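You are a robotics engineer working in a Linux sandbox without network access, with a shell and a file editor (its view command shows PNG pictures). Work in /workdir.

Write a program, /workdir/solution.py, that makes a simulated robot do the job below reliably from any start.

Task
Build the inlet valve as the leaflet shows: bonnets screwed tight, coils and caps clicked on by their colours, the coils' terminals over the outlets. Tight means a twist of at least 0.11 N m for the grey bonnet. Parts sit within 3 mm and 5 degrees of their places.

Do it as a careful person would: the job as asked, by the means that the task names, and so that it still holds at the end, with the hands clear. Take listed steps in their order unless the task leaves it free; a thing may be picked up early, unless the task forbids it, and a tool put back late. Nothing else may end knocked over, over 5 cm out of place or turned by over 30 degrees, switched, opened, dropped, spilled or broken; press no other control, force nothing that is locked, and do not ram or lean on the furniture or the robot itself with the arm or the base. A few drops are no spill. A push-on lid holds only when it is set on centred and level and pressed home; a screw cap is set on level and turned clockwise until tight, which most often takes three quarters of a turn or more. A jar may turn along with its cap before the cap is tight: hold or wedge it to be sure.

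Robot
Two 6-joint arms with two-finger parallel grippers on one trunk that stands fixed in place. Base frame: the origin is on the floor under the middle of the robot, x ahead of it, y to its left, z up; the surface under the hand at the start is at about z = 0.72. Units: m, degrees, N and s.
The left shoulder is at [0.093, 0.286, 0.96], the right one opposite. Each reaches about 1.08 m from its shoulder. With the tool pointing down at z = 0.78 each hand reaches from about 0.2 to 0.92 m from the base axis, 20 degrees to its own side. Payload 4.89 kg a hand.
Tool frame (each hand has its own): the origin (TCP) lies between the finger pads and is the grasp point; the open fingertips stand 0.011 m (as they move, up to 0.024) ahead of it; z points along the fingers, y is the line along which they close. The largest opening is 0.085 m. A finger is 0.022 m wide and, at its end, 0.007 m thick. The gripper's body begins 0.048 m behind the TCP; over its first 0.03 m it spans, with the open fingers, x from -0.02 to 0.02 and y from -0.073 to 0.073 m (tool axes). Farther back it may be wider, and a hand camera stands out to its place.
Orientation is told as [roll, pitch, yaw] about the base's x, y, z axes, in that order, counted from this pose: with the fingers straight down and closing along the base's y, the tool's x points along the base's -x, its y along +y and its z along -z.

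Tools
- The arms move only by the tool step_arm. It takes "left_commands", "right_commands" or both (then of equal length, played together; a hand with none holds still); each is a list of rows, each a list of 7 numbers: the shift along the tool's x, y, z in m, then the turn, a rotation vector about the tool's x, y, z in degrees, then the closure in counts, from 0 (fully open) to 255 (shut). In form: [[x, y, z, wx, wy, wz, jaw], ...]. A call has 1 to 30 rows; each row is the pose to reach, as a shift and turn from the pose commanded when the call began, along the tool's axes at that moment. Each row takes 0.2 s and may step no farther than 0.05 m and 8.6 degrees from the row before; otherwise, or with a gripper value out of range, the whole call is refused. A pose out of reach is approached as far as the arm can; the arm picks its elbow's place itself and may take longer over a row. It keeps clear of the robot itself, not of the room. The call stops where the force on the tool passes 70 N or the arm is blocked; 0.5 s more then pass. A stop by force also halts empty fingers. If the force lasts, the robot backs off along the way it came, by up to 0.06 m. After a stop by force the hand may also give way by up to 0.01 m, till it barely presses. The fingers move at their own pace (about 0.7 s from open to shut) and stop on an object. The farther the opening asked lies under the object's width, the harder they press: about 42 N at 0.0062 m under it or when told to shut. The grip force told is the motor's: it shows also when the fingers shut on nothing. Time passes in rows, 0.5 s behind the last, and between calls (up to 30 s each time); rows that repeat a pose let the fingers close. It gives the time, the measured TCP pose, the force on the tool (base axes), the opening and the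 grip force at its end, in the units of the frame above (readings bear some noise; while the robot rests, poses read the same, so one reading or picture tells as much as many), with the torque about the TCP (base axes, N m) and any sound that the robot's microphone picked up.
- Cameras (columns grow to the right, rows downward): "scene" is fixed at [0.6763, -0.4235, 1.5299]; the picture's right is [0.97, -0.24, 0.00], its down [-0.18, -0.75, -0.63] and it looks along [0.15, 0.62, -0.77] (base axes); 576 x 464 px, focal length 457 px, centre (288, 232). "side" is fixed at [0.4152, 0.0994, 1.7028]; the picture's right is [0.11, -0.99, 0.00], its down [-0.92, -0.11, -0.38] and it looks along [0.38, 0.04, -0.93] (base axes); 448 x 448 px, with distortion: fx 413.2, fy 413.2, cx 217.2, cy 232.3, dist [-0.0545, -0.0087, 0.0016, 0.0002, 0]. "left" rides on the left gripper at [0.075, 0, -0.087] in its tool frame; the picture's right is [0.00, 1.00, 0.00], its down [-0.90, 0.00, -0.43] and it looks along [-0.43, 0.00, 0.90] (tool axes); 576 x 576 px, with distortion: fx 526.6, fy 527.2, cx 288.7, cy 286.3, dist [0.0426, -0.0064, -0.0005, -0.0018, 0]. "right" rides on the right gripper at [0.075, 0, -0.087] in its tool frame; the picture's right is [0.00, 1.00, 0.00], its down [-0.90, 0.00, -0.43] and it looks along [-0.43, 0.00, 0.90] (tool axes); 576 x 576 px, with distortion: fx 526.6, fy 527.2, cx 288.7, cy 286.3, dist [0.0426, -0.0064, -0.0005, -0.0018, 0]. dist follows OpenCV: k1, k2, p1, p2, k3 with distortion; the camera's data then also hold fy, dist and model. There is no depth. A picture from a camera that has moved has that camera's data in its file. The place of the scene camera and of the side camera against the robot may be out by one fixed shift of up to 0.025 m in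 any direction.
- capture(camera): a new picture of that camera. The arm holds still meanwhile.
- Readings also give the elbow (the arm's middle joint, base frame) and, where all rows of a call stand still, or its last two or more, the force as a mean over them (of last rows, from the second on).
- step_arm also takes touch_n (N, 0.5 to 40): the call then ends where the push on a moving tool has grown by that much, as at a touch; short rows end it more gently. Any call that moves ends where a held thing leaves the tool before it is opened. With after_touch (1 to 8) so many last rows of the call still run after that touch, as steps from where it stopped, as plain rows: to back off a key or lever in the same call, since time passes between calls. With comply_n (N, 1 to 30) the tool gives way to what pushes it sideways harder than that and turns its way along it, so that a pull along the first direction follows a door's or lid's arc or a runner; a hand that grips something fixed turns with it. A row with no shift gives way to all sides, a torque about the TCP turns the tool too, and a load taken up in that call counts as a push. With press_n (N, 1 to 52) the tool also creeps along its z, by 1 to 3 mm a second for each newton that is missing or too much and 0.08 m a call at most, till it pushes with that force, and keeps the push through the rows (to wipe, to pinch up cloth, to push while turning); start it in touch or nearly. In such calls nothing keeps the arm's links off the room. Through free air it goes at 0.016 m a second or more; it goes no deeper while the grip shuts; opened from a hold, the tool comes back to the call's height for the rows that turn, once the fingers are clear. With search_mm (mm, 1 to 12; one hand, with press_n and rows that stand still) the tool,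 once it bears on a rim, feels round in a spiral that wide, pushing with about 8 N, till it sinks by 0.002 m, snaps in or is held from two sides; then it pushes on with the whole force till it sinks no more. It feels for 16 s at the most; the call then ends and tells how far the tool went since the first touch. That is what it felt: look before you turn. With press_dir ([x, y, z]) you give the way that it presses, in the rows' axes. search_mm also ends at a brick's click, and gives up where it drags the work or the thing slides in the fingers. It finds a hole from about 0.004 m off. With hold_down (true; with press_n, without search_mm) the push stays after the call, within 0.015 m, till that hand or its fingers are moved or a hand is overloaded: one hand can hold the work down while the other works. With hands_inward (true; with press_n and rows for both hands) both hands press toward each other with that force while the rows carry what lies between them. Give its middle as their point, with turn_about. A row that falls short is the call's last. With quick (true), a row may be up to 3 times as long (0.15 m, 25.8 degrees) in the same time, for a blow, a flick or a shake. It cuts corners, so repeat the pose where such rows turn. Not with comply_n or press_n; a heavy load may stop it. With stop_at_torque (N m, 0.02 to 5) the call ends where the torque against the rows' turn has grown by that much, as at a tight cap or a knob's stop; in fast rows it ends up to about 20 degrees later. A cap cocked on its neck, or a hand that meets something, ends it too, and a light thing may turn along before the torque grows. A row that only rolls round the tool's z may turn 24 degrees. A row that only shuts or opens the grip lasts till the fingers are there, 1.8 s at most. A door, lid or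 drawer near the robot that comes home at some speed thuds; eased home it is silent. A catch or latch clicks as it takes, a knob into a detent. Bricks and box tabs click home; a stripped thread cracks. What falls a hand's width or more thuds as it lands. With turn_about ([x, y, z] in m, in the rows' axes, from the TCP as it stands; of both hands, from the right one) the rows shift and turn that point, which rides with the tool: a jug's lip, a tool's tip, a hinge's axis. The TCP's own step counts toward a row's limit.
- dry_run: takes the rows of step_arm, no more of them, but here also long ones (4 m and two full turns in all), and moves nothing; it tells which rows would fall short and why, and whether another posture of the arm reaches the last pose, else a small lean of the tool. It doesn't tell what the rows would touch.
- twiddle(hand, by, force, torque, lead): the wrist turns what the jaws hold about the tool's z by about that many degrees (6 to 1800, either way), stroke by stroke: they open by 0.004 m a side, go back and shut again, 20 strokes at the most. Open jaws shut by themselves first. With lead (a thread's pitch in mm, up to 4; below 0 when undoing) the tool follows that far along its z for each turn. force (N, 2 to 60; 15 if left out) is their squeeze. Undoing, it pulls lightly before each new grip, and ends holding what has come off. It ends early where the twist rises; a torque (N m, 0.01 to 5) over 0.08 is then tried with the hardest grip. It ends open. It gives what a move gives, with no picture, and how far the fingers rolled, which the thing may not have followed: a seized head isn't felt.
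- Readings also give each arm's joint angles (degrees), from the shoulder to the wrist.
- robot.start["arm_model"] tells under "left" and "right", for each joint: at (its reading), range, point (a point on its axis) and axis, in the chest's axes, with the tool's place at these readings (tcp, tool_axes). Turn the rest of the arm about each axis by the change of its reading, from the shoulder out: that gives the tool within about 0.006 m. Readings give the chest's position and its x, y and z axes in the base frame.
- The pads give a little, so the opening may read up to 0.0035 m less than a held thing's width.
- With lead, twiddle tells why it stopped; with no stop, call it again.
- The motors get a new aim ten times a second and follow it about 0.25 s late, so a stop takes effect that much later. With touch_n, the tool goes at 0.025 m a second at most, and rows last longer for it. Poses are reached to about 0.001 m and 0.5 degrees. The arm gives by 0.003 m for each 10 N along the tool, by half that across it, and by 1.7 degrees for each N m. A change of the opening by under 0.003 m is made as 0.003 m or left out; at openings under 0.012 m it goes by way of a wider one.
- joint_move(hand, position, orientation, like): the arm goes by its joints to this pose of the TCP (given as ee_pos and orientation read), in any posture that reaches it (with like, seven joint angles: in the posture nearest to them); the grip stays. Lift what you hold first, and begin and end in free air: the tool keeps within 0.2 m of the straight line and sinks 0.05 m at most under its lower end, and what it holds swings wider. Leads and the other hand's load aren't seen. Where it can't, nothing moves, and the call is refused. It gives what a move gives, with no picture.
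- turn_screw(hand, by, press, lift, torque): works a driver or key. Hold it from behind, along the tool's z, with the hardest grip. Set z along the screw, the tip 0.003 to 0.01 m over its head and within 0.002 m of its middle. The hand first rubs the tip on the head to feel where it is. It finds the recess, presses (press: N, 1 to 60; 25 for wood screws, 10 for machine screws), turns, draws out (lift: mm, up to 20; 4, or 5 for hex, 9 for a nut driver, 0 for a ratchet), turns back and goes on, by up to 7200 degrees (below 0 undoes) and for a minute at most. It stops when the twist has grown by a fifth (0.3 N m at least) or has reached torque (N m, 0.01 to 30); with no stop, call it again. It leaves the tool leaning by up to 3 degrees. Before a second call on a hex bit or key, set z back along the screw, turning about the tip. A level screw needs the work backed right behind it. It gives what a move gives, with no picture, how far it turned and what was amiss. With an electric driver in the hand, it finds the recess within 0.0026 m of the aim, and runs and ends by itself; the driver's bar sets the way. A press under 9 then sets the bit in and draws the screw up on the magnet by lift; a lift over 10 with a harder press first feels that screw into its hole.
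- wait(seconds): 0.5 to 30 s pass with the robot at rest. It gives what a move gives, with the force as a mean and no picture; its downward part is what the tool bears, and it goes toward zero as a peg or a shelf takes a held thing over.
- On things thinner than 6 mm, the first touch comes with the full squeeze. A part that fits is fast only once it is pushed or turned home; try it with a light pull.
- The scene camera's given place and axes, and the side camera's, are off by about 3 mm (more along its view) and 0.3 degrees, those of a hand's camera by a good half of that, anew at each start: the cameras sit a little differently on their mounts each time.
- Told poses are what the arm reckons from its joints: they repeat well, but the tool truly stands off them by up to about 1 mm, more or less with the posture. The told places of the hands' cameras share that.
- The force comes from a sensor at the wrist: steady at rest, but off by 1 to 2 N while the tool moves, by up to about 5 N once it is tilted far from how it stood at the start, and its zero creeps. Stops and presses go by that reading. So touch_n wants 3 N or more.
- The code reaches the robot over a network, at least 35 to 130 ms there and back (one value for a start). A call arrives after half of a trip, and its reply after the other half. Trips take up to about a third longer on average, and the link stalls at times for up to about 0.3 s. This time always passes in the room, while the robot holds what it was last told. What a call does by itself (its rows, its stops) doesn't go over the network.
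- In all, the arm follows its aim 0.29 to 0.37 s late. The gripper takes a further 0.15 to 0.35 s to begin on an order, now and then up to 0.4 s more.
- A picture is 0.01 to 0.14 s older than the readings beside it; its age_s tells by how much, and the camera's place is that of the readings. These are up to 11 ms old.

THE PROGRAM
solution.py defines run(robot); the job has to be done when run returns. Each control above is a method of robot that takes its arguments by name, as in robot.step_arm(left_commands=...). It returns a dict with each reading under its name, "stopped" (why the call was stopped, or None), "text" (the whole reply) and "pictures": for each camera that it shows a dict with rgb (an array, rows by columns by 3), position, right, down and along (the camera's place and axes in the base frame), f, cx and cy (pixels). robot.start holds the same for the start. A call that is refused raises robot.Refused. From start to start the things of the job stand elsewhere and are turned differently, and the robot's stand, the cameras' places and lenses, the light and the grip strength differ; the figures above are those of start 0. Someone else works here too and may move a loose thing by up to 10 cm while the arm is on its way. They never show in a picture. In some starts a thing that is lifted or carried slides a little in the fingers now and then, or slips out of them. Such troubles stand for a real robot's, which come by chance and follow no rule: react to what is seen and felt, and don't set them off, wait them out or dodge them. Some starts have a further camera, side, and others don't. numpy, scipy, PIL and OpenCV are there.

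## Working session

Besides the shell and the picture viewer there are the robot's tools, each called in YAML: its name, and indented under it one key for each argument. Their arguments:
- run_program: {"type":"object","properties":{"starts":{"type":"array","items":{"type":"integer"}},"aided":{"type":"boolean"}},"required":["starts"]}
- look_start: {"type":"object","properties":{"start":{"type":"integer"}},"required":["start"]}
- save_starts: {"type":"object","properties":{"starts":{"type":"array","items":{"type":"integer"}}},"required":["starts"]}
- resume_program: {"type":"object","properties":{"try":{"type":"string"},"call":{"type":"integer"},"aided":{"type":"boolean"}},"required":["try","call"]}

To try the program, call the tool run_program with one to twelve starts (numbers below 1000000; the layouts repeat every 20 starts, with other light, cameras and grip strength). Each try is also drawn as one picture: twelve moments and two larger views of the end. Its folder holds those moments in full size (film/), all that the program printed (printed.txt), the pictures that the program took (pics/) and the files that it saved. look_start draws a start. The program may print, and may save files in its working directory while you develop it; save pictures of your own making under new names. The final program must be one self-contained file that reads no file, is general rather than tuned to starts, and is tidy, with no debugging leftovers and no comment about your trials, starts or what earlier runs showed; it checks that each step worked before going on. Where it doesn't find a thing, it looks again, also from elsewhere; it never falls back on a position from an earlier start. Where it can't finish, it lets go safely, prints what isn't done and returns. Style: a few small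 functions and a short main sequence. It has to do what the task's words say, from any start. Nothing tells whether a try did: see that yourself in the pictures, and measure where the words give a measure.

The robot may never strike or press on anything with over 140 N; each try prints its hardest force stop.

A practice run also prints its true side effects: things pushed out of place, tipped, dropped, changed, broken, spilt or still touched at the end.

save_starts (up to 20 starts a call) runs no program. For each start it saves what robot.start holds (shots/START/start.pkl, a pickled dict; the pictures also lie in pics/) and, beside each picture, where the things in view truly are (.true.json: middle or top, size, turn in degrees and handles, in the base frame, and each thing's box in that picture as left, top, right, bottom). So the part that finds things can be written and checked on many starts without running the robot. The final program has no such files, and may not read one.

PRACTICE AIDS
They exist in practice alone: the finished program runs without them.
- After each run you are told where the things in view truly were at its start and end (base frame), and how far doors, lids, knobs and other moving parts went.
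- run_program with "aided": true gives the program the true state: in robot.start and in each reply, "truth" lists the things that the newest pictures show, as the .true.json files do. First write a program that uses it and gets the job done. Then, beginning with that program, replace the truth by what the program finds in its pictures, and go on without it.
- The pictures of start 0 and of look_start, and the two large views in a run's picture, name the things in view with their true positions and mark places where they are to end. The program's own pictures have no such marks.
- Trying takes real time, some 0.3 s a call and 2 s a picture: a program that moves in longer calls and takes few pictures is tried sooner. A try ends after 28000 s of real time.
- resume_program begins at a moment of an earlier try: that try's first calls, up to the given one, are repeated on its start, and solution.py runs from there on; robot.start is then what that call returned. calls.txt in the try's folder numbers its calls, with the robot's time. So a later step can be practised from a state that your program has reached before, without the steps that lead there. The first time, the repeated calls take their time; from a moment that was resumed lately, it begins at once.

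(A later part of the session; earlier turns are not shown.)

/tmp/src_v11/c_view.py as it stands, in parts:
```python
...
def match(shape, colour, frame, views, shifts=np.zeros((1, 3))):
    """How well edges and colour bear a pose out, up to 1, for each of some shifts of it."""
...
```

run_program:
  starts: [60,62,63,67,68,69,71,72,73,74,76,77]
  aided: true

```text
start 60: the program ran to its end; ended at 1928 s after 631 calls; force stops 0; side effects: none; picture: runs/012_start60/film.png
truly, at the start (base frame, m): black diaphragm middle [0.687, 0.236, 0.729], turned -155.0 degrees; black diaphragm middle [0.69, 0.328, 0.729], turned 68.0 degrees; steel plunger middle [0.766, 0.419, 0.743], turned 2.0 degrees; black diaphragm middle [0.591, 0.361, 0.729], turned 114.0 degrees; steel plunger middle [0.746, 0.322, 0.743], turned 75.0 degrees; orange inlet strainer middle [0.739, -0.192, 0.741], turned 63.0 degrees; orange inlet strainer middle [0.669, -0.01, 0.733], turned 146.0 degrees; grey bonnet middle [0.925, 0.225, 0.742], turned -40.0 degrees; red coil middle [0.891, -0.182, 0.741], turned -90.0 degrees; grey bonnet middle [0.888, 0.312, 0.754], turned -90.0 degrees; yellow coil middle [0.946, -0.046, 0.741], turned -166.0 degrees; grey bonnet middle [0.838, 0.515, 0.734], turned -140.0 degrees; blue coil middle [0.891, -0.112, 0.741], turned -90.0 degrees; red inlet cap middle [0.735, -0.144, 0.742], turned 70.0 degrees; blue inlet cap middle [0.781, -0.037, 0.742], turned -80.0 degrees; valve body middle [0.799, 0.1, 0.748], turned -90.0 degrees
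truly, at the end (base frame, m): black diaphragm middle [0.791, 0.1, 0.765], turned 68.0 degrees; black diaphragm middle [0.791, 0.036, 0.765], turned 15.0 degrees; black diaphragm middle [0.792, 0.164, 0.765], turned -149.0 degrees; orange inlet strainer middle [0.843, 0.068, 0.767], turned 89.0 degrees; orange inlet strainer middle [0.844, 0.132, 0.767], turned 89.0 degrees; grey bonnet middle [0.791, 0.1, 0.782], turned -146.0 degrees; red coil middle [0.784, 0.164, 0.793], turned -91.0 degrees; grey bonnet middle [0.791, 0.164, 0.782], turned 138.0 degrees; yellow coil middle [0.784, 0.101, 0.793], turned -93.0 degrees; grey bonnet middle [0.791, 0.036, 0.782], turned 169.0 degrees; blue coil middle [0.784, 0.036, 0.793], turned -90.0 degrees; red inlet cap middle [0.843, 0.132, 0.772], turned 130.0 degrees; blue inlet cap middle [0.843, 0.068, 0.772], turned -20.0 degrees
black diaphragm: it has moved
black diaphragm: it slipped out
black diaphragm: it does not sit right
steel plunger: none is at hand

start 62: the program ran to its end; ended at 1899 s after 639 calls; force stops 0; side effects: none; picture: runs/012_start62/film.png
truly, at the start (base frame, m): black diaphragm middle [0.703, 0.163, 0.73], turned -90.0 degrees; steel plunger middle [0.705, 0.03, 0.735], turned 60.0 degrees; black diaphragm middle [0.821, 0.28, 0.737], turned -81.0 degrees; steel plunger middle [0.777, 0.369, 0.735], turned -155.0 degrees; black diaphragm middle [0.784, 0.232, 0.737], turned -84.0 degrees; steel plunger middle [0.847, 0.365, 0.735], turned -43.0 degrees; orange inlet strainer middle [0.67, -0.055, 0.733], turned 64.0 degrees; orange inlet strainer middle [0.801, -0.278, 0.741], turned -164.0 degrees; grey bonnet middle [0.942, 0.077, 0.742], turned -40.0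 degrees; red coil middle [0.891, -0.282, 0.741], turned -90.0 degrees; grey bonnet middle [0.888, 0.212, 0.754], turned -90.0 degrees; yellow coil middle [0.949, -0.12, 0.741], turned 140.0 degrees; grey bonnet middle [0.916, 0.287, 0.742], turned 149.0 degrees; blue coil middle [0.891, -0.212, 0.741], turned -90.0 degrees; red inlet cap middle [0.806, -0.217, 0.742], turned 154.0 degrees; blue inlet cap middle [0.696, -0.194, 0.736], turned 91.0 degrees
truly, at the end (base frame, m): black diaphragm middle [0.792, -0.064, 0.765], turned 159.0 degrees; black diaphragm middle [0.791, 0.064, 0.765], turned 11.0 degrees; steel plunger middle [0.792, 0.0, 0.78], turned 55.0 degrees; black diaphragm middle [0.792, 0.0, 0.765], turned 7.0 degrees; steel plunger middle [0.791, 0.064, 0.78], turned -178.0 degrees; orange inlet strainer middle [0.843, 0.032, 0.767], turned -89.0 degrees; orange inlet strainer middle [0.844, -0.031, 0.767], turned 90.0 degrees; grey bonnet middle [0.791, 0.001, 0.782], turned -130.0 degrees; red coil middle [0.784, 0.064, 0.793], turned -90.0 degrees; grey bonnet middle [0.791, 0.065, 0.782], turned 23.0 degrees; yellow coil middle [0.784, 0.001, 0.793], turned -90.0 degrees; grey bonnet middle [0.791, -0.063, 0.782], turned 168.0 degrees; blue coil middle [0.784, -0.064, 0.793], turned -88.0 degrees; red inlet cap middle [0.843, 0.033, 0.772], turned -119.0 degrees; blue inlet cap middle [0.843, -0.031, 0.772], turned -113.0 degrees
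red cap: it slipped out
red cap: it slipped out
red cap: there is no way to take it

start 63: the program ran to its end; ended at 1667 s after 542 calls; force stops 0; side effects: none; picture: runs/012_start63/film.png
truly, at the start (base frame, m): black diaphragm middle [0.767, 0.182, 0.737], turned -100.0 degrees; steel plunger middle [0.658, 0.171, 0.735], turned 23.0 degrees; black diaphragm middle [0.735, 0.242, 0.737], turned -99.0 degrees; steel plunger middle [0.838, 0.357, 0.743], turned -120.0 degrees; black diaphragm middle [0.612, 0.32, 0.729], turned -173.0 degrees; steel plunger middle [0.778, 0.469, 0.735], turned 35.0 degrees; orange inlet strainer middle [0.842, -0.23, 0.741], turned -97.0 degrees; orange inlet strainer middle [0.77, -0.177, 0.741], turned -35.0 degrees; grey bonnet middle [0.956, 0.19, 0.742], turned 154.0 degrees; red coil middle [0.891, -0.232, 0.741], turned -90.0 degrees; grey bonnet middle [0.888, 0.262, 0.754], turned -90.0 degrees; yellow coil middle [0.933, -0.059, 0.741], turned 28.0 degrees; grey bonnet middle [0.871, 0.435, 0.734], turned 7.0 degrees; blue coil middle [0.891, -0.162, 0.741], turned -90.0 degrees; red inlet cap middle [0.67, -0.135, 0.734], turned -102.0 degrees; blue inlet cap middle [0.668, -0.075, 0.734], turned 68.0 degrees
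truly, at the end (base frame, m): black diaphragm middle [0.791, -0.015, 0.765], turned 136.0 degrees; steel plunger middle [0.792, 0.113, 0.78], turned -97.0 degrees; black diaphragm middle [0.791, 0.049, 0.765], turned 10.0 degrees; steel plunger middle [0.792, -0.015, 0.78], turned 90.0 degrees; black diaphragm middle [0.792, 0.113, 0.765], turned 56.0 degrees; steel plunger middle [0.791, 0.049, 0.78], turned 109.0 degrees; orange inlet strainer middle [0.843, 0.017, 0.767], turned 90.0 degrees; orange inlet strainer middle [0.843, 0.081, 0.767], turned -90.0 degrees; grey bonnet middle [0.791, 0.049, 0.782], turned 170.0 degrees; red coil middle [0.784, 0.113, 0.793], turned -90.0 degrees; grey bonnet middle [0.791, 0.113, 0.782], turned 23.0 degrees; yellow coil middle [0.784, 0.049, 0.793], turned -90.0 degrees; grey bonnet middle [0.791, -0.015, 0.782], turned -73.0 degrees; blue coil middle [0.784, -0.015, 0.793], turned -90.0 degrees; red inlet cap middle [0.843, 0.081, 0.772], turned -43.0 degrees; blue inlet cap middle [0.843, 0.017, 0.772], turned -52.0 degrees
orange strainer: it slipped out
orange strainer: it slipped out

start 67: the program ran to its end; ended at 1182 s after 385 calls; force stops 0; side effects: none; picture: runs/012_start67/film.png
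truly, at the start (base frame, m): black diaphragm middle [0.664, 0.04, 0.729], turned -65.0 degrees; steel plunger middle [0.766, 0.12, 0.743], turned 55.0 degrees; black diaphragm middle [0.569, 0.216, 0.729], turned 16.0 degrees; steel plunger middle [0.712, 0.261, 0.735], turned 130.0 degrees; black diaphragm middle [0.745, 0.202, 0.737], turned -48.0 degrees; steel plunger middle [0.815, 0.388, 0.735], turned 88.0 degrees; orange inlet strainer middle [0.762, -0.323, 0.741], turned 90.0 degrees; orange inlet strainer middle [0.679, -0.006, 0.733], turned -144.0 degrees; grey bonnet middle [0.882, 0.14, 0.754], turned -90.0 degrees; red coil middle [0.88, -0.343, 0.738], turned 72.0 degrees; grey bonnet middle [0.888, 0.212, 0.754], turned -90.0 degrees; yellow coil middle [0.937, -0.1, 0.741], turned 167.0 degrees; grey bonnet middle [0.851, 0.317, 0.742], turned 89.0 degrees; blue coil middle [0.891, -0.212, 0.741], turned -90.0 degrees; red inlet cap middle [0.808, -0.321, 0.742], turned -142.0 degrees; blue inlet cap middle [0.741, -0.164, 0.742], turned -5.0 degrees
truly, at the end (base frame, m): black diaphragm middle [0.791, 0.064, 0.765], turned 68.0 degrees; steel plunger middle [0.79, -0.064, 0.78], turned -80.0 degrees; black diaphragm middle [0.79, 0.0, 0.765], turned -92.0 degrees; steel plunger middle [0.791, 0.063, 0.78], turned -125.0 degrees; black diaphragm middle [0.791, -0.064, 0.765], turned 72.0 degrees; steel plunger middle [0.79, 0.0, 0.78], turned -78.0 degrees; orange inlet strainer middle [0.843, -0.032, 0.767], turned 90.0 degrees; orange inlet strainer middle [0.843, 0.032, 0.767], turned 90.0 degrees; grey bonnet middle [0.791, 0.064, 0.782], turned 134.0 degrees; red coil middle [0.784, 0.064, 0.793], turned -90.0 degrees; grey bonnet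 middle [0.791, 0.0, 0.782], turned 36.0 degrees; yellow coil middle [0.784, 0.0, 0.793], turned -90.0 degrees; grey bonnet middle [0.791, -0.064, 0.782], turned -16.0 degrees; blue coil middle [0.784, -0.064, 0.793], turned -90.0 degrees; red inlet cap middle [0.843, 0.032, 0.772], turned 113.0 degrees; blue inlet cap middle [0.843, -0.032, 0.772], turned 127.0 degrees

start 68: the program ran to its end; ended at 1570 s after 508 calls; force stops 0; side effects: none; picture: runs/012_start68/film.png
truly, at the start (base frame, m): black diaphragm middle [0.69, 0.045, 0.729], turned -68.0 degrees; steel plunger middle [0.787, 0.021, 0.743], turned 5.0 degrees; black diaphragm middle [0.796, 0.248, 0.73], turned 8.0 degrees; steel plunger middle [0.669, 0.114, 0.735], turned 140.0 degrees; black diaphragm middle [0.783, 0.306, 0.729], turned -19.0 degrees; steel plunger middle [0.609, 0.218, 0.735], turned 11.0 degrees; orange inlet strainer middle [0.748, -0.393, 0.741], turned -60.0 degrees; orange inlet strainer middle [0.668, -0.097, 0.733], turned 27.0 degrees; grey bonnet middle [0.947, -0.017, 0.742], turned 177.0 degrees; red coil middle [0.891, -0.382, 0.741], turned -90.0 degrees; grey bonnet middle [0.888, 0.112, 0.754], turned -90.0 degrees; yellow coil middle [0.929, -0.188, 0.741], turned 78.0 degrees; grey bonnet middle [0.854, 0.23, 0.738], turned -177.0 degrees; blue coil middle [0.958, -0.319, 0.741], turned 68.0 degrees; red inlet cap middle [0.709, -0.341, 0.738], turned -95.0 degrees; blue inlet cap middle [0.771, -0.237, 0.742], turned 26.0 degrees
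truly, at the end (base frame, m): black diaphragm middle [0.792, -0.035, 0.765], turned 42.0 degrees; black diaphragm middle [0.791, -0.163, 0.765], turned -143.0 degrees; black diaphragm middle [0.792, -0.099, 0.765], turned 178.0 degrees; steel plunger middle [0.791, -0.163, 0.78], turned 10.0 degrees; orange inlet strainer middle [0.844, -0.067, 0.767], turned -90.0 degrees; orange inlet strainer middle [0.843, -0.131, 0.767], turned -90.0 degrees; grey bonnet middle [0.791, -0.099, 0.782], turned -40.0 degrees; red coil middle [0.784, -0.035, 0.793], turned -90.0 degrees; grey bonnet middle [0.791, -0.035, 0.782], turned 124.0 degrees; yellow coil middle [0.784, -0.099, 0.793], turned -89.0 degrees; grey bonnet middle [0.791, -0.163, 0.782], turned 124.0 degrees; blue coil middle [0.784, -0.163, 0.793], turned -90.0 degrees; red inlet cap middle [0.843, -0.068, 0.772], turned 85.0 degrees; blue inlet cap middle [0.843, -0.132, 0.772], turned 132.0 degrees
steel plunger: none is at hand
steel plunger: none is at hand

start 69: the program ran to its end; ended at 1287 s after 421 calls; force stops 0; side effects: none; picture: runs/012_start69/film.png
truly, at the start (base frame, m): black diaphragm middle [0.662, 0.08, 0.737], turned 37.0 degrees; steel plunger middle [0.714, 0.108, 0.743], turned -90.0 degrees; black diaphragm middle [0.746, 0.249, 0.737], turned 70.0 degrees; steel plunger middle [0.626, 0.286, 0.735], turned -159.0 degrees; black diaphragm middle [0.803, 0.211, 0.737], turned 73.0 degrees; steel plunger middle [0.669, 0.255, 0.743], turned -153.0 degrees; orange inlet strainer middle [0.557, -0.243, 0.733], turned -69.0 degrees; orange inlet strainer middle [0.572, -0.178, 0.733], turned 171.0 degrees; grey bonnet middle [0.871, 0.135, 0.742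], turned 110.0 degrees; red coil middle [0.791, -0.332, 0.741], turned -90.0 degrees; grey bonnet middle [0.788, 0.162, 0.754], turned -90.0 degrees; yellow coil middle [0.857, -0.111, 0.741], turned 57.0 degrees; grey bonnet middle [0.728, 0.351, 0.734], turned -170.0 degrees; blue coil middle [0.823, -0.269, 0.741], turned 103.0 degrees; red inlet cap middle [0.695, -0.316, 0.742], turned 116.0 degrees; blue inlet cap middle [0.678, -0.199, 0.742], turned -124.0 degrees
truly, at the end (base frame, m): black diaphragm middle [0.691, -0.05, 0.765], turned 80.0 degrees; steel plunger middle [0.691, 0.013, 0.78], turned 150.0 degrees; black diaphragm middle [0.691, 0.014, 0.765], turned -77.0 degrees; steel plunger middle [0.691, -0.114, 0.78], turned -69.0 degrees; black diaphragm middle [0.691, -0.114, 0.765], turned 162.0 degrees; orange inlet strainer middle [0.744, -0.082, 0.767], turned -90.0 degrees; orange inlet strainer middle [0.743, -0.018, 0.767], turned 90.0 degrees; grey bonnet middle [0.691, -0.05, 0.782], turned 5.0 degrees; red coil middle [0.684, 0.014, 0.793], turned -90.0 degrees; grey bonnet middle [0.691, 0.014, 0.782], turned 140.0 degrees; yellow coil middle [0.684, -0.05, 0.793], turned -90.0 degrees; grey bonnet middle [0.691, -0.114, 0.782], turned -60.0 degrees; blue coil middle [0.684, -0.114, 0.793], turned -90.0 degrees; red inlet cap middle [0.743, -0.018, 0.772], turned -109.0 degrees; blue inlet cap middle [0.743, -0.082, 0.772], turned -3.0 degrees; yellow t-shirt middle [0.766, -0.532, 0.752], its own corners (two of the hem, then the upper outer ends) [[0.77, -0.611, 0.721], [0.762, -0.539, 0.721], [0.864, -0.483, 0.721], [0.689, -0.587, 0.721]], the middle of its top edge [0.788, -0.448, 0.725], 20% lying open
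black diaphragm: it does not sit right

start 71: the program ran to its end; ended at 1529 s after 503 calls; force stops 0; side effects: none; picture: runs/012_start71/film.png
truly, at the start (base frame, m): black diaphragm middle [0.714, 0.107, 0.734], turned -104.0 degrees; steel plunger middle [0.664, 0.095, 0.735], turned -64.0 degrees; black diaphragm middle [0.773, 0.258, 0.737], turned 91.0 degrees; steel plunger middle [0.663, 0.142, 0.735], turned -173.0 degrees; black diaphragm middle [0.846, 0.342, 0.729], turned 29.0 degrees; steel plunger middle [0.74, 0.159, 0.743], turned -132.0 degrees; orange inlet strainer middle [0.82, -0.376, 0.741], turned -128.0 degrees; orange inlet strainer middle [0.904, -0.408, 0.733], turned -57.0 degrees; grey bonnet middle [0.945, 0.088, 0.742], turned -118.0 degrees; red coil middle [0.891, -0.332, 0.741], turned -90.0 degrees; grey bonnet middle [0.888, 0.162, 0.754], turned -90.0 degrees; yellow coil middle [0.924, -0.075, 0.741], turned -97.0 degrees; grey bonnet middle [0.781, 0.327, 0.734], turned 29.0 degrees; blue coil middle [0.891, -0.262, 0.741], turned -90.0 degrees; red inlet cap middle [0.794, -0.302, 0.742], turned 58.0 degrees; blue inlet cap middle [0.706, -0.209, 0.738], turned 29.0 degrees
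truly, at the end (base frame, m): black diaphragm middle [0.791, -0.113, 0.765], turned -93.0 degrees; steel plunger middle [0.791, 0.014, 0.78], turned 161.0 degrees; black diaphragm middle [0.791, -0.05, 0.765], turned -62.0 degrees; steel plunger middle [0.79, -0.113, 0.78], turned 19.0 degrees; black diaphragm middle [0.792, 0.014, 0.765], turned -107.0 degrees; steel plunger middle [0.791, -0.05, 0.78], turned 92.0 degrees; orange inlet strainer middle [0.843, -0.083, 0.767], turned 89.0 degrees; orange inlet strainer middle [0.843, -0.018, 0.767], turned -91.0 degrees; grey bonnet middle [0.791, -0.05, 0.782], turned -57.0 degrees; red coil middle [0.785, 0.014, 0.793], turned -91.0 degrees; grey bonnet middle [0.792, 0.014, 0.782], turned 157.0 degrees; yellow coil middle [0.784, -0.05, 0.793], turned -91.0 degrees; grey bonnet middle [0.79, -0.114, 0.782], turned -165.0 degrees; blue coil middle [0.783, -0.114, 0.793], turned -91.0 degrees; red inlet cap middle [0.843, -0.018, 0.772], turned -48.0 degrees; blue inlet cap middle [0.843, -0.082, 0.772], turned -124.0 degrees
steel plunger: it slipped out
steel plunger: it has moved

start 72: the program ran to its end; ended at 1462 s after 476 calls; force stops 0; side effects: none; picture: runs/012_start72/film.png
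truly, at the start (base frame, m): black diaphragm middle [0.663, 0.153, 0.733], turned 32.0 degrees; steel plunger middle [0.606, 0.034, 0.735], turned -5.0 degrees; black diaphragm middle [0.715, 0.371, 0.729], turned 63.0 degrees; steel plunger middle [0.66, 0.201, 0.735], turned 160.0 degrees; black diaphragm middle [0.676, 0.274, 0.737], turned -36.0 degrees; steel plunger middle [0.525, 0.271, 0.735], turned -95.0 degrees; orange inlet strainer middle [0.785, -0.318, 0.741], turned -175.0 degrees; orange inlet strainer middle [0.647, -0.141, 0.729], turned -92.0 degrees; grey bonnet middle [0.899, 0.12, 0.742], turned 53.0 degrees; red coil middle [0.841, -0.282, 0.741], turned -90.0 degrees; grey bonnet middle [0.838, 0.212, 0.754], turned -90.0 degrees; yellow coil middle [0.87, -0.088, 0.741], turned -170.0 degrees; grey bonnet middle [0.839, 0.359, 0.734], turned -106.0 degrees; blue coil middle [0.841, -0.212, 0.741], turned -90.0 degrees; red inlet cap middle [0.714, -0.259, 0.742], turned -177.0 degrees; blue inlet cap middle [0.611, -0.134, 0.734], turned 91.0 degrees
truly, at the end (base frame, m): black diaphragm middle [0.741, -0.064, 0.765], turned 31.0 degrees; black diaphragm middle [0.741, 0.063, 0.765], turned 138.0 degrees; steel plunger middle [0.742, -0.001, 0.78], turned 29.0 degrees; black diaphragm middle [0.741, -0.001, 0.765], turned 53.0 degrees; steel plunger middle [0.742, -0.065, 0.78], turned 116.0 degrees; orange inlet strainer middle [0.793, 0.032, 0.767], turned 90.0 degrees; orange inlet strainer middle [0.793, -0.033, 0.767], turned -90.0 degrees; grey bonnet middle [0.741, -0.065, 0.782], turned -13.0 degrees; red coil middle [0.734, 0.063, 0.793], turned -90.0 degrees; grey bonnet middle [0.741, 0.063, 0.782], turned 23.0 degrees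; yellow coil middle [0.734, -0.001, 0.793], turned -90.0 degrees; grey bonnet middle [0.741, -0.001, 0.782], turned -56.0 degrees; blue coil middle [0.734, -0.064, 0.793], turned -91.0 degrees; red inlet cap middle [0.793, 0.032, 0.772], turned 78.0 degrees; blue inlet cap middle [0.793, -0.032, 0.772], turned -25.0 degrees; yellow t-shirt middle [0.816, -0.482, 0.752], its own corners (two of the hem, then the upper outer ends) [[0.82, -0.561, 0.721], [0.812, -0.489, 0.721], [0.914, -0.433, 0.721], [0.739, -0.537, 0.721]], the middle of its top edge [0.838, -0.398, 0.725], 20% lying open
grey bonnet: it slipped out

start 73: the program ran to its end; ended at 1729 s after 538 calls; force stops 0; side effects: none; picture: runs/012_start73/film.png
truly, at the start (base frame, m): black diaphragm middle [0.618, 0.123, 0.729], turned 67.0 degrees; steel plunger middle [0.698, 0.149, 0.743], turned -166.0 degrees; black diaphragm middle [0.621, 0.249, 0.729], turned -67.0 degrees; steel plunger middle [0.716, 0.309, 0.743], turned -60.0 degrees; black diaphragm middle [0.699, 0.39, 0.729], turned 108.0 degrees; steel plunger middle [0.754, 0.297, 0.743], turned -36.0 degrees; orange inlet strainer middle [0.754, -0.309, 0.741], turned 19.0 degrees; orange inlet strainer middle [0.608, -0.178, 0.733], turned -77.0 degrees; grey bonnet middle [0.832, 0.14, 0.754], turned -90.0 degrees; red coil middle [0.841, -0.282, 0.741], turned -90.0 degrees; grey bonnet middle [0.807, 0.26, 0.742], turned -2.0 degrees; yellow coil middle [0.879, -0.121, 0.741], turned -145.0 degrees; grey bonnet middle [0.802, 0.372, 0.734], turned -88.0 degrees; blue coil middle [0.841, -0.212, 0.741], turned -90.0 degrees; red inlet cap middle [0.648, -0.265, 0.736], turned 92.0 degrees; blue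 inlet cap middle [0.698, -0.194, 0.742], turned 13.0 degrees
truly, at the end (base frame, m): black diaphragm middle [0.742, 0.064, 0.765], turned -172.0 degrees; steel plunger middle [0.741, -0.064, 0.78], turned 58.0 degrees; black diaphragm middle [0.741, -0.064, 0.765], turned 17.0 degrees; steel plunger middle [0.741, 0.0, 0.78], turned 149.0 degrees; black diaphragm middle [0.741, 0.0, 0.765], turned -165.0 degrees; steel plunger middle [0.742, 0.064, 0.78], turned -172.0 degrees; orange inlet strainer middle [0.769, -0.408, 0.729], turned 111.0 degrees; orange inlet strainer middle [0.793, 0.032, 0.767], turned -90.0 degrees; grey bonnet middle [0.741, 0.064, 0.782], turned 137.0 degrees; red coil middle [0.841, -0.282, 0.741], turned -90.0 degrees; grey bonnet middle [0.74, -0.064, 0.782], turned -56.0 degrees; yellow coil middle [0.879, -0.122, 0.741], turned -145.0 degrees; grey bonnet middle [0.741, 0.0, 0.782], turned -172.0 degrees; blue coil middle [0.841, -0.212, 0.741], turned -90.0 degrees; red inlet cap middle [0.648, -0.265, 0.736], turned 92.0 degrees; blue inlet cap middle [0.698, -0.194, 0.742], turned 13.0 degrees
orange strainer: it slipped out
orange strainer: there is no way to take it
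orange strainer: there is no way to take it
orange strainer: there is no way to take it
orange strainer: there is no way to take it
orange strainer: there is no way to take it
orange strainer: there is no way to take it
orange strainer: there is no way to take it
Stopped: could not fit the orange strainer. Not fitted: orange strainer, red cap, blue cap, red coil, yellow coil, blue coil

start 74: the program ran to its end; ended at 2344 s after 782 calls; force stops 0; side effects: none; picture: runs/012_start74/film.png
truly, at the start (base frame, m): black diaphragm middle [0.69, 0.183, 0.729], turned -32.0 degrees; steel plunger middle [0.764, 0.241, 0.743], turned -134.0 degrees; black diaphragm middle [0.848, 0.369, 0.737], turned 142.0 degrees; steel plunger middle [0.612, 0.302, 0.735], turned 2.0 degrees; black diaphragm middle [0.687, 0.449, 0.729], turned 68.0 degrees; steel plunger middle [0.744, 0.347, 0.743], turned -70.0 degrees; orange inlet strainer middle [0.674, 0.037, 0.733], turned 76.0 degrees; orange inlet strainer middle [0.567, -0.083, 0.733], turned -52.0 degrees; grey bonnet middle [0.939, 0.236, 0.742], turned -3.0 degrees; red coil middle [0.891, -0.182, 0.741], turned -90.0 degrees; grey bonnet middle [0.888, 0.312, 0.754], turned -90.0 degrees; yellow coil middle [0.941, 0.057, 0.741], turned 155.0 degrees; grey bonnet middle [0.853, 0.444, 0.738], turned -144.0 degrees; blue coil middle [0.935, -0.115, 0.741], turned -161.0 degrees; red inlet cap middle [0.767, -0.159, 0.742], turned -171.0 degrees; blue inlet cap middle [0.706, -0.055, 0.738], turned 133.0 degrees
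truly, at the end (base frame, m): black diaphragm middle [0.791, 0.164, 0.765], turned -137.0 degrees; black diaphragm middle [0.791, 0.036, 0.765], turned -34.0 degrees; black diaphragm middle [0.791, 0.1, 0.765], turned 159.0 degrees; orange inlet strainer middle [0.843, 0.131, 0.767], turned -90.0 degrees; orange inlet strainer middle [0.843, 0.067, 0.767], turned -91.0 degrees; grey bonnet middle [0.791, 0.099, 0.782], turned -156.0 degrees; red coil middle [0.784, 0.163, 0.793], turned -90.0 degrees; grey bonnet middle [0.791, 0.163, 0.782], turned 174.0 degrees; yellow coil middle [0.784, 0.099, 0.793], turned -90.0 degrees; grey bonnet middle [0.791, 0.035, 0.782], turned 174.0 degrees; blue coil middle [0.784, 0.036, 0.793], turned -91.0 degrees; red inlet cap middle [0.843, 0.131, 0.772], turned 112.0 degrees; blue inlet cap middle [0.843, 0.067, 0.772], turned 135.0 degrees
grey bonnet: it has moved
grey bonnet: it has moved
grey bonnet: it has moved
orange strainer: it slipped out
orange strainer: it slipped out
orange strainer: the fingers met something
yellow coil: it slipped out

start 76: the program ran to its end; ended at 1299 s after 429 calls; force stops 0; side effects: none; picture: runs/012_start76/film.png
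truly, at the start (base frame, m): black diaphragm middle [0.664, 0.086, 0.737], turned 28.0 degrees; steel plunger middle [0.613, 0.108, 0.735], turned -152.0 degrees; black diaphragm middle [0.672, 0.182, 0.737], turned -135.0 degrees; steel plunger middle [0.604, 0.224, 0.725], turned -80.0 degrees; black diaphragm middle [0.569, 0.247, 0.729], turned -132.0 degrees; steel plunger middle [0.79, 0.215, 0.743], turned -54.0 degrees; orange inlet strainer middle [0.646, -0.34, 0.741], turned 56.0 degrees; orange inlet strainer middle [0.653, -0.407, 0.733], turned 58.0 degrees; grey bonnet middle [0.854, 0.065, 0.742], turned -81.0 degrees; red coil middle [0.794, -0.389, 0.739], turned -124.0 degrees; grey bonnet middle [0.788, 0.162, 0.754], turned -90.0 degrees; yellow coil middle [0.791, -0.192, 0.741], turned -90.0 degrees; grey bonnet middle [0.737, 0.279, 0.738], turned 27.0 degrees; blue coil middle [0.791, -0.262, 0.741], turned -90.0 degrees; red inlet cap middle [0.646, -0.292, 0.742], turned -96.0 degrees; blue inlet cap middle [0.567, -0.277, 0.734], turned 15.0 degrees
truly, at the end (base frame, m): black diaphragm middle [0.691, -0.114, 0.765], turned 88.0 degrees; black diaphragm middle [0.692, -0.05, 0.765], turned 83.0 degrees; steel plunger middle [0.692, -0.05, 0.78], turned -131.0 degrees; black diaphragm middle [0.692, 0.014, 0.765], turned -19.0 degrees; steel plunger middle [0.692, -0.114, 0.78], turned 35.0 degrees; orange inlet strainer middle [0.744, -0.082, 0.767], turned -90.0 degrees; orange inlet strainer middle [0.743, -0.018, 0.767], turned -90.0 degrees; grey bonnet middle [0.691, -0.114, 0.782], turned -68.0 degrees; red coil middle [0.684, 0.014, 0.793], turned -90.0 degrees; grey bonnet middle [0.691, 0.014, 0.782], turned 125.0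 degrees; yellow coil middle [0.684, -0.05, 0.793], turned -88.0 degrees; grey bonnet middle [0.691, -0.05, 0.782], turned -75.0 degrees; blue coil middle [0.684, -0.114, 0.793], turned -90.0 degrees; red inlet cap middle [0.743, -0.018, 0.772], turned 54.0 degrees; blue inlet cap middle [0.743, -0.082, 0.772], turned -90.0 degrees; yellow t-shirt middle [0.766, -0.532, 0.752], its own corners (two of the hem, then the upper outer ends) [[0.77, -0.611, 0.721], [0.762, -0.539, 0.721], [0.864, -0.483, 0.721], [0.689, -0.587, 0.721]], the middle of its top edge [0.789, -0.448, 0.725], 20% lying open
grey bonnet: it has moved

start 77: the program ran to its end; ended at 1438 s after 463 calls; force stops 0; side effects: none; picture: runs/012_start77/film.png
truly, at the start (base frame, m): black diaphragm middle [0.618, 0.139, 0.729], turned -151.0 degrees; steel plunger middle [0.663, 0.196, 0.735], turned 10.0 degrees; black diaphragm middle [0.778, 0.431, 0.729], turned 100.0 degrees; steel plunger middle [0.678, 0.286, 0.743], turned -171.0 degrees; black diaphragm middle [0.655, 0.413, 0.729], turned 167.0 degrees; steel plunger middle [0.614, 0.285, 0.735], turned 150.0 degrees; orange inlet strainer middle [0.627, -0.178, 0.733], turned 144.0 degrees; orange inlet strainer middle [0.594, -0.271, 0.733], turned -71.0 degrees; grey bonnet middle [0.885, 0.066, 0.742], turned 54.0 degrees; red coil middle [0.817, -0.259, 0.741], turned -52.0 degrees; grey bonnet middle [0.838, 0.262, 0.754], turned -90.0 degrees; yellow coil middle [0.902, -0.072, 0.741], turned 41.0 degrees; grey bonnet middle [0.832, 0.334, 0.754], turned -90.0 degrees; blue coil middle [0.841, -0.162, 0.741], turned -90.0 degrees; red inlet cap middle [0.611, -0.082, 0.734], turned -110.0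 degrees; blue inlet cap middle [0.725, -0.085, 0.742], turned 174.0 degrees
truly, at the end (base frame, m): black diaphragm middle [0.742, 0.114, 0.765], turned -30.0 degrees; steel plunger middle [0.742, 0.114, 0.78], turned -113.0 degrees; black diaphragm middle [0.741, -0.014, 0.765], turned -168.0 degrees; steel plunger middle [0.741, -0.013, 0.78], turned -66.0 degrees; black diaphragm middle [0.741, 0.051, 0.765], turned -87.0 degrees; steel plunger middle [0.741, 0.05, 0.78], turned 30.0 degrees; orange inlet strainer middle [0.793, 0.018, 0.767], turned -90.0 degrees; orange inlet strainer middle [0.793, 0.082, 0.767], turned -90.0 degrees; grey bonnet middle [0.741, -0.013, 0.782], turned -132.0 degrees; red coil middle [0.734, 0.114, 0.793], turned -87.0 degrees; grey bonnet middle [0.741, 0.051, 0.782], turned 22.0 degrees; yellow coil middle [0.734, 0.051, 0.793], turned -90.0 degrees; grey bonnet middle [0.741, 0.115, 0.782], turned 26.0 degrees; blue coil middle [0.734, -0.013, 0.793], turned -90.0 degrees; red inlet cap middle [0.793, 0.083, 0.772], turned 144.0 degrees; blue inlet cap middle [0.793, 0.019, 0.772], turned -66.0 degrees
orange strainer: it slipped out
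```

```bash
cd /workdir; for s in 60 68 69; do echo "== $s"; grep -B7 -A3 -E 'MISHAP.*(sit right|none is)' runs/012_start$s/notes.txt | cut -c1-170; done
```

```text
== 60
  pregrasp [ 0.08 -0.23 -0.01] [0.83] 1.00 true [-0.3 -0.9 -0.4] tilt 0/0
   ! 568.80 step_arm {'stopped': 'stopped in row 2 (right hand): the held thing left the tool; the commanded pose is now the measured one'}
  grip 13.20 17 7.1 [0.3 0.7 0.3] [-0.28 -0.23 -0.08]
  valve [ 0.03 -0.27] -0.08 [0.76] in hand true [-1.2 -0.2 -1.8] tilt 0/0
  down [-0.22  0.3   5.22] [ 0.5  0.2 -0.2]
  press {} [-0.22  0.1   1.12] [-2.  -0.3  2.3]
  sits [0.3] OFF [ 1.4  0.3 -3.9] tilt 14/0
MISHAP black diaphragm it does not sit right
survey ['plun 0.70 t0 ', 'plun 0.58 t0 ', 'plun 0.46 t89 ', 'plun 0.38 t96 '] 14
  close ['0.74 t13 true [-0.1 -0.3 -1. ] tilt 14/13']
black diaphragm 0.74 [789.28  35.83 767.04] tilt 13.44 left w 17 lean 13.44 0.00 to [789.78  36.11 755.6 ] 0.00 True t 676.20
--
  pregrasp [ 0.06 -0.5  -0.02] [0.63] 1.00 true [-0.1 -0.3 -0.2] tilt 0/0
  grip 9.90 10 49.6 [-0.4  0.7  1. ] [ 0.39  0.09 -0.92]
  valve [0.31 0.04] -0.06 [0.78] in hand true [ 0.1 -0.6 -0. ] tilt 0/0
  down [ 0.34 -0.25 -1.02] [-0.6  1.1  2.6]
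  press {} [ 0.54 -0.35 -2.22] [-1.1  1.1  6.3]
  sits [0.62] true [-0.8  0.1  0.1] tilt 0/0
  close []
MISHAP steel plunger none is at hand
survey ['bonn 0.68 t105 ', 'bonn 0.58 t105 ', 'plun 0.47 t93 ', 'plun 0.44 t94 ', 'plun 0.37 t115 ', 'coil 0.37 t93 '] 15
  close ['0.24 t28 OFF [15.4 61.1 -5.1] tilt 0/28']
  close ['0.70 t0 true [-0.  -0.2  0.1] tilt 0/0']
== 68
  grip 10.10 10 37.2 [-0.9 -0.5  1. ] [ 0.06 -0.17 -0.41]
  valve [0.04 0.07] -0.08 [0.74] in hand true [-0.2  0.4 -0.5] tilt 0/0
  down [-0.25  0.92 -0.41] [-0.6 -0.4  1.3]
  press {} [-0.15  0.52 -1.81] [-1.5 -0.1  6.3]
  sits [0.63] true [ 0.1 -0.1  0.1] tilt 0/0
  close []
  close []
MISHAP steel plunger none is at hand
survey ['bonn 0.70 t116 ', 'plun 0.41 t94 ', 'coil 0.37 t82 '] 12
  close ['0.25 t25 OFF [ 65.3 -16.3  -2.6] tilt 0/25']
  close []
  close []
MISHAP steel plunger none is at hand
survey ['bonn 0.68 t116 ', 'plun 0.67 t1 ', 'plun 0.42 t20 '] 11
  close ['0.26 t22 OFF [ 63.4 -15.2  -3.2] tilt 0/22']
  views [0.27 0.58 0.56]
== 69
black diaphragm 0.88 [746.21 248.65 737.5 ] tilt 0.00 left w 17 lean 0.00 0.00 to [690.48  13.7  755.8 ] 0.00 True t 156.80
  pregrasp [ 0.08  0.04 -0.  ] [0.84] 1.00 true [-0.4  0.1  0.5] tilt 0/0
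  grip 14.00 17 5.4 [0.3 0.3 0.8] [-0.27 -0.75 -0.9 ]
  valve [-0.17 -0.02] 0.10 [0.82] in hand true [-0.7 -0.4  0.3] tilt 0/0
  down [0.17 0.56 0.3 ] [0.3 0.5 1. ]
  press {} [0.17 0.46 0.2 ] [0.2 0.8 2.9]
  sits [0.28] OFF [ 1.7  0.5 -2.7] tilt 14/0
MISHAP black diaphragm it does not sit right
survey ['plun 0.64 t0 ', 'bonn 0.62 t105 ', 'plun 0.59 t7 ', 'plun 0.52 t0 ', 'plun 0.43 t92 '] 16
  close ['0.81 t14 true [-0.5  0.2 -0.1] tilt 14/14']
black diaphragm 0.81 [689.2   14.46 767.86] tilt 13.87 left w 17 lean 13.87 0.00 to [690.19  13.68 755.8 ] 0.00 True t 275.30
```

```bash
cd /workdir && for s in 62 74; do echo "== $s"; grep -B4 -A3 -E 'MISHAP.*(no way|has moved|fingers met)' runs/012_start$s/notes.txt | cut -c1-170; done; echo == 73; grep -B6 -A6 -E 'MISHAP.*slipped' runs/012_start73/notes.txt | cut -c1-170; grep -h -E '^   !' runs/012_start*/notes.txt | grep -v -E "snap|twiddle" | cut -c1-200 | sed 's/^ *! [0-9.]* //' | sort | uniq -c; grep -h PUSH runs/012*/notes.txt
```

```text
== 62
  close ['0.25 t28 OFF [-143.6  227.1   28.2] tilt 90/28']
  close ['0.23 t27 OFF [-142.9  227.9   27.9] tilt 90/27']
  close ['0.37 t6 OFF [-145.1  227.4   16.1] tilt 90/6']
  close ['0.66 t12 OFF [-146.2  226.9   11.3] tilt 90/12']
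MISHAP red cap there is no way to take it
survey ['coil 0.50 t120 '] 6
  close ['0.25 t5 OFF [-264.3   56.3   30.8] tilt 90/5']
  close ['0.84 t88 true [0.8 0.4 1.5] tilt 89/88']
== 74
  sits [0.6] true [ 0.2 -0.2  0.1] tilt 0/0
  close ['0.82 t105 true [-0.3  0.5  0.5] tilt 105/105']
grey bonnet 0.82 [938.69 236.53 742.48] tilt 104.94 left w 16.40 lean 40.92 65.00 to [580.26  40.66 720.1 ] 0.00 False t 385.80
  pregrasp [-0.08  0.32 -1.4 ] [0.32] 1.00 true [ 0.1 -0.6 -1.2] tilt 105/105
MISHAP grey bonnet it has moved
survey ['bonn 0.69 t116 '] 10
  close ['0.16 t20 OFF [ -33.4 -164.4   39.2] tilt 105/20']
  close ['0.83 t105 true [-0.4  0.6  0.5] tilt 105/105']
grey bonnet 0.83 [938.68 236.65 742.51] tilt 104.85 left w 38 lean 40.84 65.00 to [540.26  40.76 720.1 ] 0.00 False t 493.90
  pregrasp [-0.21  0.28 -1.36] [0.36] 1.00 true [ 0.2 -0.8 -1.1] tilt 105/105
MISHAP grey bonnet it has moved
survey [] 9
  close ['0.17 t25 OFF [ -30.8 -164.5   38.7] tilt 105/25']
  close ['0.83 t105 true [-0.2  0.3  0.5] tilt 105/105']
grey bonnet 0.83 [938.8  236.34 742.51] tilt 104.84 left w 16.40 lean 40.84 65.00 to [580.26  40.66 720.1 ] 0.00 False t 605.60
  pregrasp [-0.05  0.24 -1.03] [0.32] 1.00 true [ 0.1 -0.4 -0.7] tilt 105/105
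MISHAP grey bonnet it has moved
survey ['bonn 0.64 t116 ', 'coil 0.46 t31 '] 11
  close ['0.16 t20 OFF [ -33.8 -164.4   39.2] tilt 105/20']
  close ['0.79 t0 true [ 0.5 -0.4 -0.1] tilt 0/0']
--
  close ['0.73 t153 true [ 0.5 -0.1 -0.4] tilt 152/153']
orange strainer 0.73 [719.06  23.59 732.68] tilt 153.27 right w 19 lean 63.37 0.00 to [619.76  -7.26 729.2 ] 90.00 False t 1481.50
  pregrasp [-0.83 -0.36  0.27] [0.78] 1.00 true [0.4 0.  0.7] tilt 152/153
   ! 1506.30 step_arm {'stopped': 'stopped in row 8 (right hand): the arm was blocked (forearm on something outside); the commanded pose is now the measured one'}
MISHAP orange strainer the fingers met something
survey ['stra 0.70 t93 ', 'coil 0.49 t29 '] 8
  close ['0.19 t22 OFF [ 71.2 143.6  31.3] tilt 152/22']
  close ['0.73 t153 true [-0.5  0.2  0.2] tilt 152/153']
== 73
  sits [0.43] true [ 0.3 -0.1  1. ] tilt 0/0
  close ['0.81 t0 true [ 0.  -0.2  0.7] tilt 0/0']
orange strainer 0.81 [ 754.18 -309.12  741.69] tilt 0.00 right w 4 lean 0.00 0.00 to [792.57 -32.28 754.5 ] 0.00 True t 862.20
  pregrasp [ 0.22 -0.02  0.  ] [0.84] 1.00 true [-0.3 -0.3  0.7] tilt 0/0
  grip 4.10 4 34.6 [0.1 0.  1. ] [-0.09 -0.38  0.59]
   ! 877.50 step_arm {'stopped': 'stopped in row 6 (right hand): the held thing left the tool; the commanded pose is now the measured one'}
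MISHAP orange strainer it slipped out
survey ['stra 0.63 t93 '] 6
  close ['0.19 t20 OFF [-49.1 -48.2  -3.1] tilt 0/20']
  views [0.59 0.   0.66]
  close ['0.70 t93 OFF [ 0.1 -0.7  0.9] tilt 89/93']
MISHAP orange strainer there is no way to take it
survey ['stra 0.63 t93 '] 6
      1 step_arm {'stopped': 'stopped in row 11 (left hand): the held thing left the tool; the commanded pose is now the measured one', 'heard': 'thud'}
      1 step_arm {'stopped': 'stopped in row 15 (right hand): the held thing left the tool; the commanded pose is now the measured one', 'heard': 'thud'}
      1 step_arm {'stopped': 'stopped in row 17 (left hand): the held thing left the tool; the commanded pose is now the measured one', 'heard': 'thud'}
      8 step_arm {'stopped': 'stopped in row 2 (left hand): the held thing left the tool; the commanded pose is now the measured one'}
      1 step_arm {'stopped': 'stopped in row 2 (right hand): the held thing left the tool; the commanded pose is now the measured one'}
      1 step_arm {'stopped': 'stopped in row 4 (left hand): the held thing left the tool; the commanded pose is now the measured one'}
      3 step_arm {'stopped': 'stopped in row 5 (left hand): the held thing left the tool; the commanded pose is now the measured one'}
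      2 step_arm {'stopped': 'stopped in row 5 (right hand): the held thing left the tool; the commanded pose is now the measured one'}
      1 step_arm {'stopped': 'stopped in row 6 (left hand): the held thing left the tool; the commanded pose is now the measured one', 'heard': 'thud'}
      1 step_arm {'stopped': 'stopped in row 6 (right hand): the held thing left the tool; the commanded pose is now the measured one'}
      1 step_arm {'stopped': 'stopped in row 7 (right hand): the held thing left the tool; the commanded pose is now the measured one', 'heard': 'thud'}
      1 step_arm {'stopped': 'stopped in row 8 (left hand): it sank and bears again, or is held from two sides; the commanded pose is now the measured one'}
      1 step_arm {'stopped': 'stopped in row 8 (left hand): the held thing left the tool; the commanded pose is now the measured one'}
      4 step_arm {'stopped': 'stopped in row 8 (right hand): it sank and bears again, or is held from two sides; the commanded pose is now the measured one'}
      1 step_arm {'stopped': 'stopped in row 8 (right hand): the arm was blocked (forearm on something outside); the commanded pose is now the measured one'}
```

```bash
cd /workdir && for x in "60 yellow" "62 blue" "76 yellow" "77 red" "77 blue"; do set -- $x; echo "== $x"; grep -A12 -E "^$2 coil.*True" runs/012_start$1/notes.txt | awk '/close/{exit} {print}' | cut -c1-140; done; python3 - <<'E'
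import glob,re,collections
S=collections.defaultdict(list); G=collections.defaultdict(list)
for f in glob.glob('/workdir/runs/01[12]_*/notes.txt'):
    for l in open(f):
        if l[0].islower() and ' tilt ' in l and 'lean' in l: k=l.split()[1]
        m=re.match(r'  sits \[([-\d.]+)',l)
        if m: S[k].append(float(m[1]))
        m=re.match(r'  pregrasp \[.*?\] \[([-\d.]+)',l)
        if m: G[k].append(float(m[1]))
for k in S: print(k,len(S[k]),sorted(S[k])[:8])
for k in G: print('pre',k,len(G[k]),sorted(G[k])[:12])
E
```

```text
== 60 yellow
yellow coil 0.85 [618.47 -16.83 732.6 ] tilt 0.00 right w 37.60 lean 0.00 0.00 to [790.91 100.67 777.6 ] 0.00 True t 1829.80
  pregrasp [-0.23  0.25 -0.09] [0.86] 1.00 true [-0.3 -0.9 -0.5] tilt 0/0
  grip 37.60 37.60 45.0 [0.2 1.  0. ] [-0.78 -0.04 -0.12]
  valve [ 0.22 -0.02] 0.07 [0.9] in hand true [ 0.4 -0.3 -1.5] tilt 1/0
  down [ 0.19 -0.15 17.81] [0.2 0.3 0. ]
  press {} [ 0.19 -0.15 17.81] [-1.4 -0.9 11.4]
   ! 1857.60 step_arm {'stopped': 'stopped in row 8 (right hand): it sank and bears again, or is held from two sides; the commanded pose is 
  press {'search_mm': 4} [-0.81 -1.05  1.81] [0.  0.3 1.4]
  press 20 807.70 [-2.6 -1.2 18.8]
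  press 28 807.50 [-7.  -2.7 26.5]
   ! 1872.60 step_arm {'heard': 'snap'}
  press 36 829.20 [-8.  -4.6 35. ]
== 62 blue
blue coil 0.90 [ 898.41 -211.99  741.9 ] tilt 0.00 right w 37.60 lean 0.00 0.00 to [791.16 -63.39 779.2 ] 0.00 True t 1850.80
  pregrasp [-0.05  0.19 -0.05] [0.91] 1.00 true [ 0.4 -0.1  0.8] tilt 0/0
  grip 37.60 37.60 39.2 [0.5 1.  0.3] [-0.43 -0.59 -0.78]
  valve [-0.02  0.16] 0.03 [0.63] in hand true [-0.2 -0.5  0.5] tilt 1/0
  down [0.29 0.03 1.75] [0.4 1.2 0.3]
  press {} [0.49 0.13 1.55] [-2.7 -0.4 11.4]
  press 20 810.00 [-5.6 -1.1 20.5]
  press 28 809.80 [-7.8 -2.3 27.8]
   ! 1891.10 step_arm {'heard': 'snap'}
  press 36 830.90 [-8.5 -2.3 36.7]
== 76 yellow
yellow coil 0.83 [ 799.01 -192.1   741.6 ] tilt 0.00 right w 37.60 lean 0.00 0.00 to [691.53 -50.24 778.9 ] 0.00 True t 1204.20
  pregrasp [-0.5   0.11 -0.05] [0.88] 1.00 true [ 0.5 -0.   0.5] tilt 0/0
  grip 37.40 37.60 41.4 [-0.8  1.2  1.6] [ 0.51 -0.01  0.21]
  valve [-0.04  0.1 ] -0.10 [0.93] in hand true [ 0.3 -0.5 -0.1] tilt 1/0
  down [0.12 0.04 1.95] [0.  1.  2.1]
  press {} [0.32 0.34 1.75] [-1.6  0.  11.3]
  press 20 808.90 [-4.7 -1.1 19.6]
  press 28 808.80 [-7.4 -0.1 27.7]
   ! 1243.50 step_arm {'heard': 'snap'}
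  press 36 830.60 [-8.8 -0.7 35.4]
== 77 red
red coil 0.89 [ 822.52 -254.69  740.62] tilt 0.00 right w 37.60 lean 0.00 0.00 to [740.1  115.14 778.1 ] 0.00 True t 1253.50
  pregrasp [ 0.2   0.13 -0.02] [0.85] 1.00 true [-0.5 -0.5 -0.4] tilt 0/0
  grip 37.60 37.60 38.0 [0.2 1.  1. ] [ 0.04 -0.02  0.08]
  valve [-0.06 -0.4 ] 0.18 [0.62] in hand true [-0.6 -0.2 -0.4] tilt 1/0
  down [-0.11  0.66  1.51] [0.2 0.4 1.6]
  press {} [0.19 0.66 1.31] [-1.1 -1.3 10.8]
  press 20 807.90 [-4.3 -2.8 20.5]
  press 28 807.80 [-4.1 -1.3 26.6]
   ! 1296.20 step_arm {'heard': 'snap'}
  press 36 829.90 [-6.7 -3.6 35.8]
== 77 blue
blue coil 0.88 [ 847.62 -161.64  740.8 ] tilt 0.00 right w 37.60 lean 0.00 0.00 to [739.28 -13.11 778.1 ] 0.00 True t 1398.30
  pregrasp [-0.16 -0.09 -0.03] [0.89] 1.00 true [-0.5 -0.3 -0.2] tilt 0/0
  grip 37.60 37.60 37.7 [0.2 0.5 0.9] [-0.25  0.14 -0.46]
  valve [ 0.4  -0.15] 0.04 [0.61] in hand true [-0.7 -0.6 -1.1] tilt 1/0
  down [0.14 0.16 1.57] [-0.5  0.7  4. ]
  press {} [0.34 0.56 1.47] [-2.3 -0.2 11.3]
  press 20 808.50 [-2.4 -0.2 18.7]
   ! 1429.00 step_arm {'heard': 'snap'}
  press 28 807.70 [-5.7 -2.6 27.1]
diaphragm 61 [0.28, 0.3, 0.59, 0.59, 0.61, 0.61, 0.62, 0.62]
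plunger 56 [0.44, 0.51, 0.52, 0.52, 0.53, 0.54, 0.54, 0.54]
strainer 34 [0.38, 0.4, 0.41, 0.42, 0.43, 0.43, 0.44, 0.44]
pre diaphragm 87 [-0.0, 0.01, 0.67, 0.68, 0.68, 0.68, 0.69, 0.69, 0.7, 0.7, 0.7, 0.71]
pre plunger 73 [0.3, 0.45, 0.5, 0.51, 0.55, 0.56, 0.63, 0.63, 0.66, 0.66, 0.66, 0.67]
pre bonnet 114 [0.27, 0.3, 0.32, 0.32, 0.36, 0.38, 0.39, 0.45, 0.52, 0.56, 0.56, 0.57]
pre strainer 65 [0.11, 0.47, 0.62, 0.63, 0.64, 0.64, 0.66, 0.66, 0.67, 0.69, 0.7, 0.71]
pre cap 47 [0.71, 0.72, 0.78, 0.78, 0.79, 0.79, 0.8, 0.8, 0.8, 0.8, 0.81, 0.81]
pre coil 60 [0.68, 0.68, 0.69, 0.69, 0.72, 0.74, 0.75, 0.76, 0.77, 0.78, 0.78, 0.79]
```

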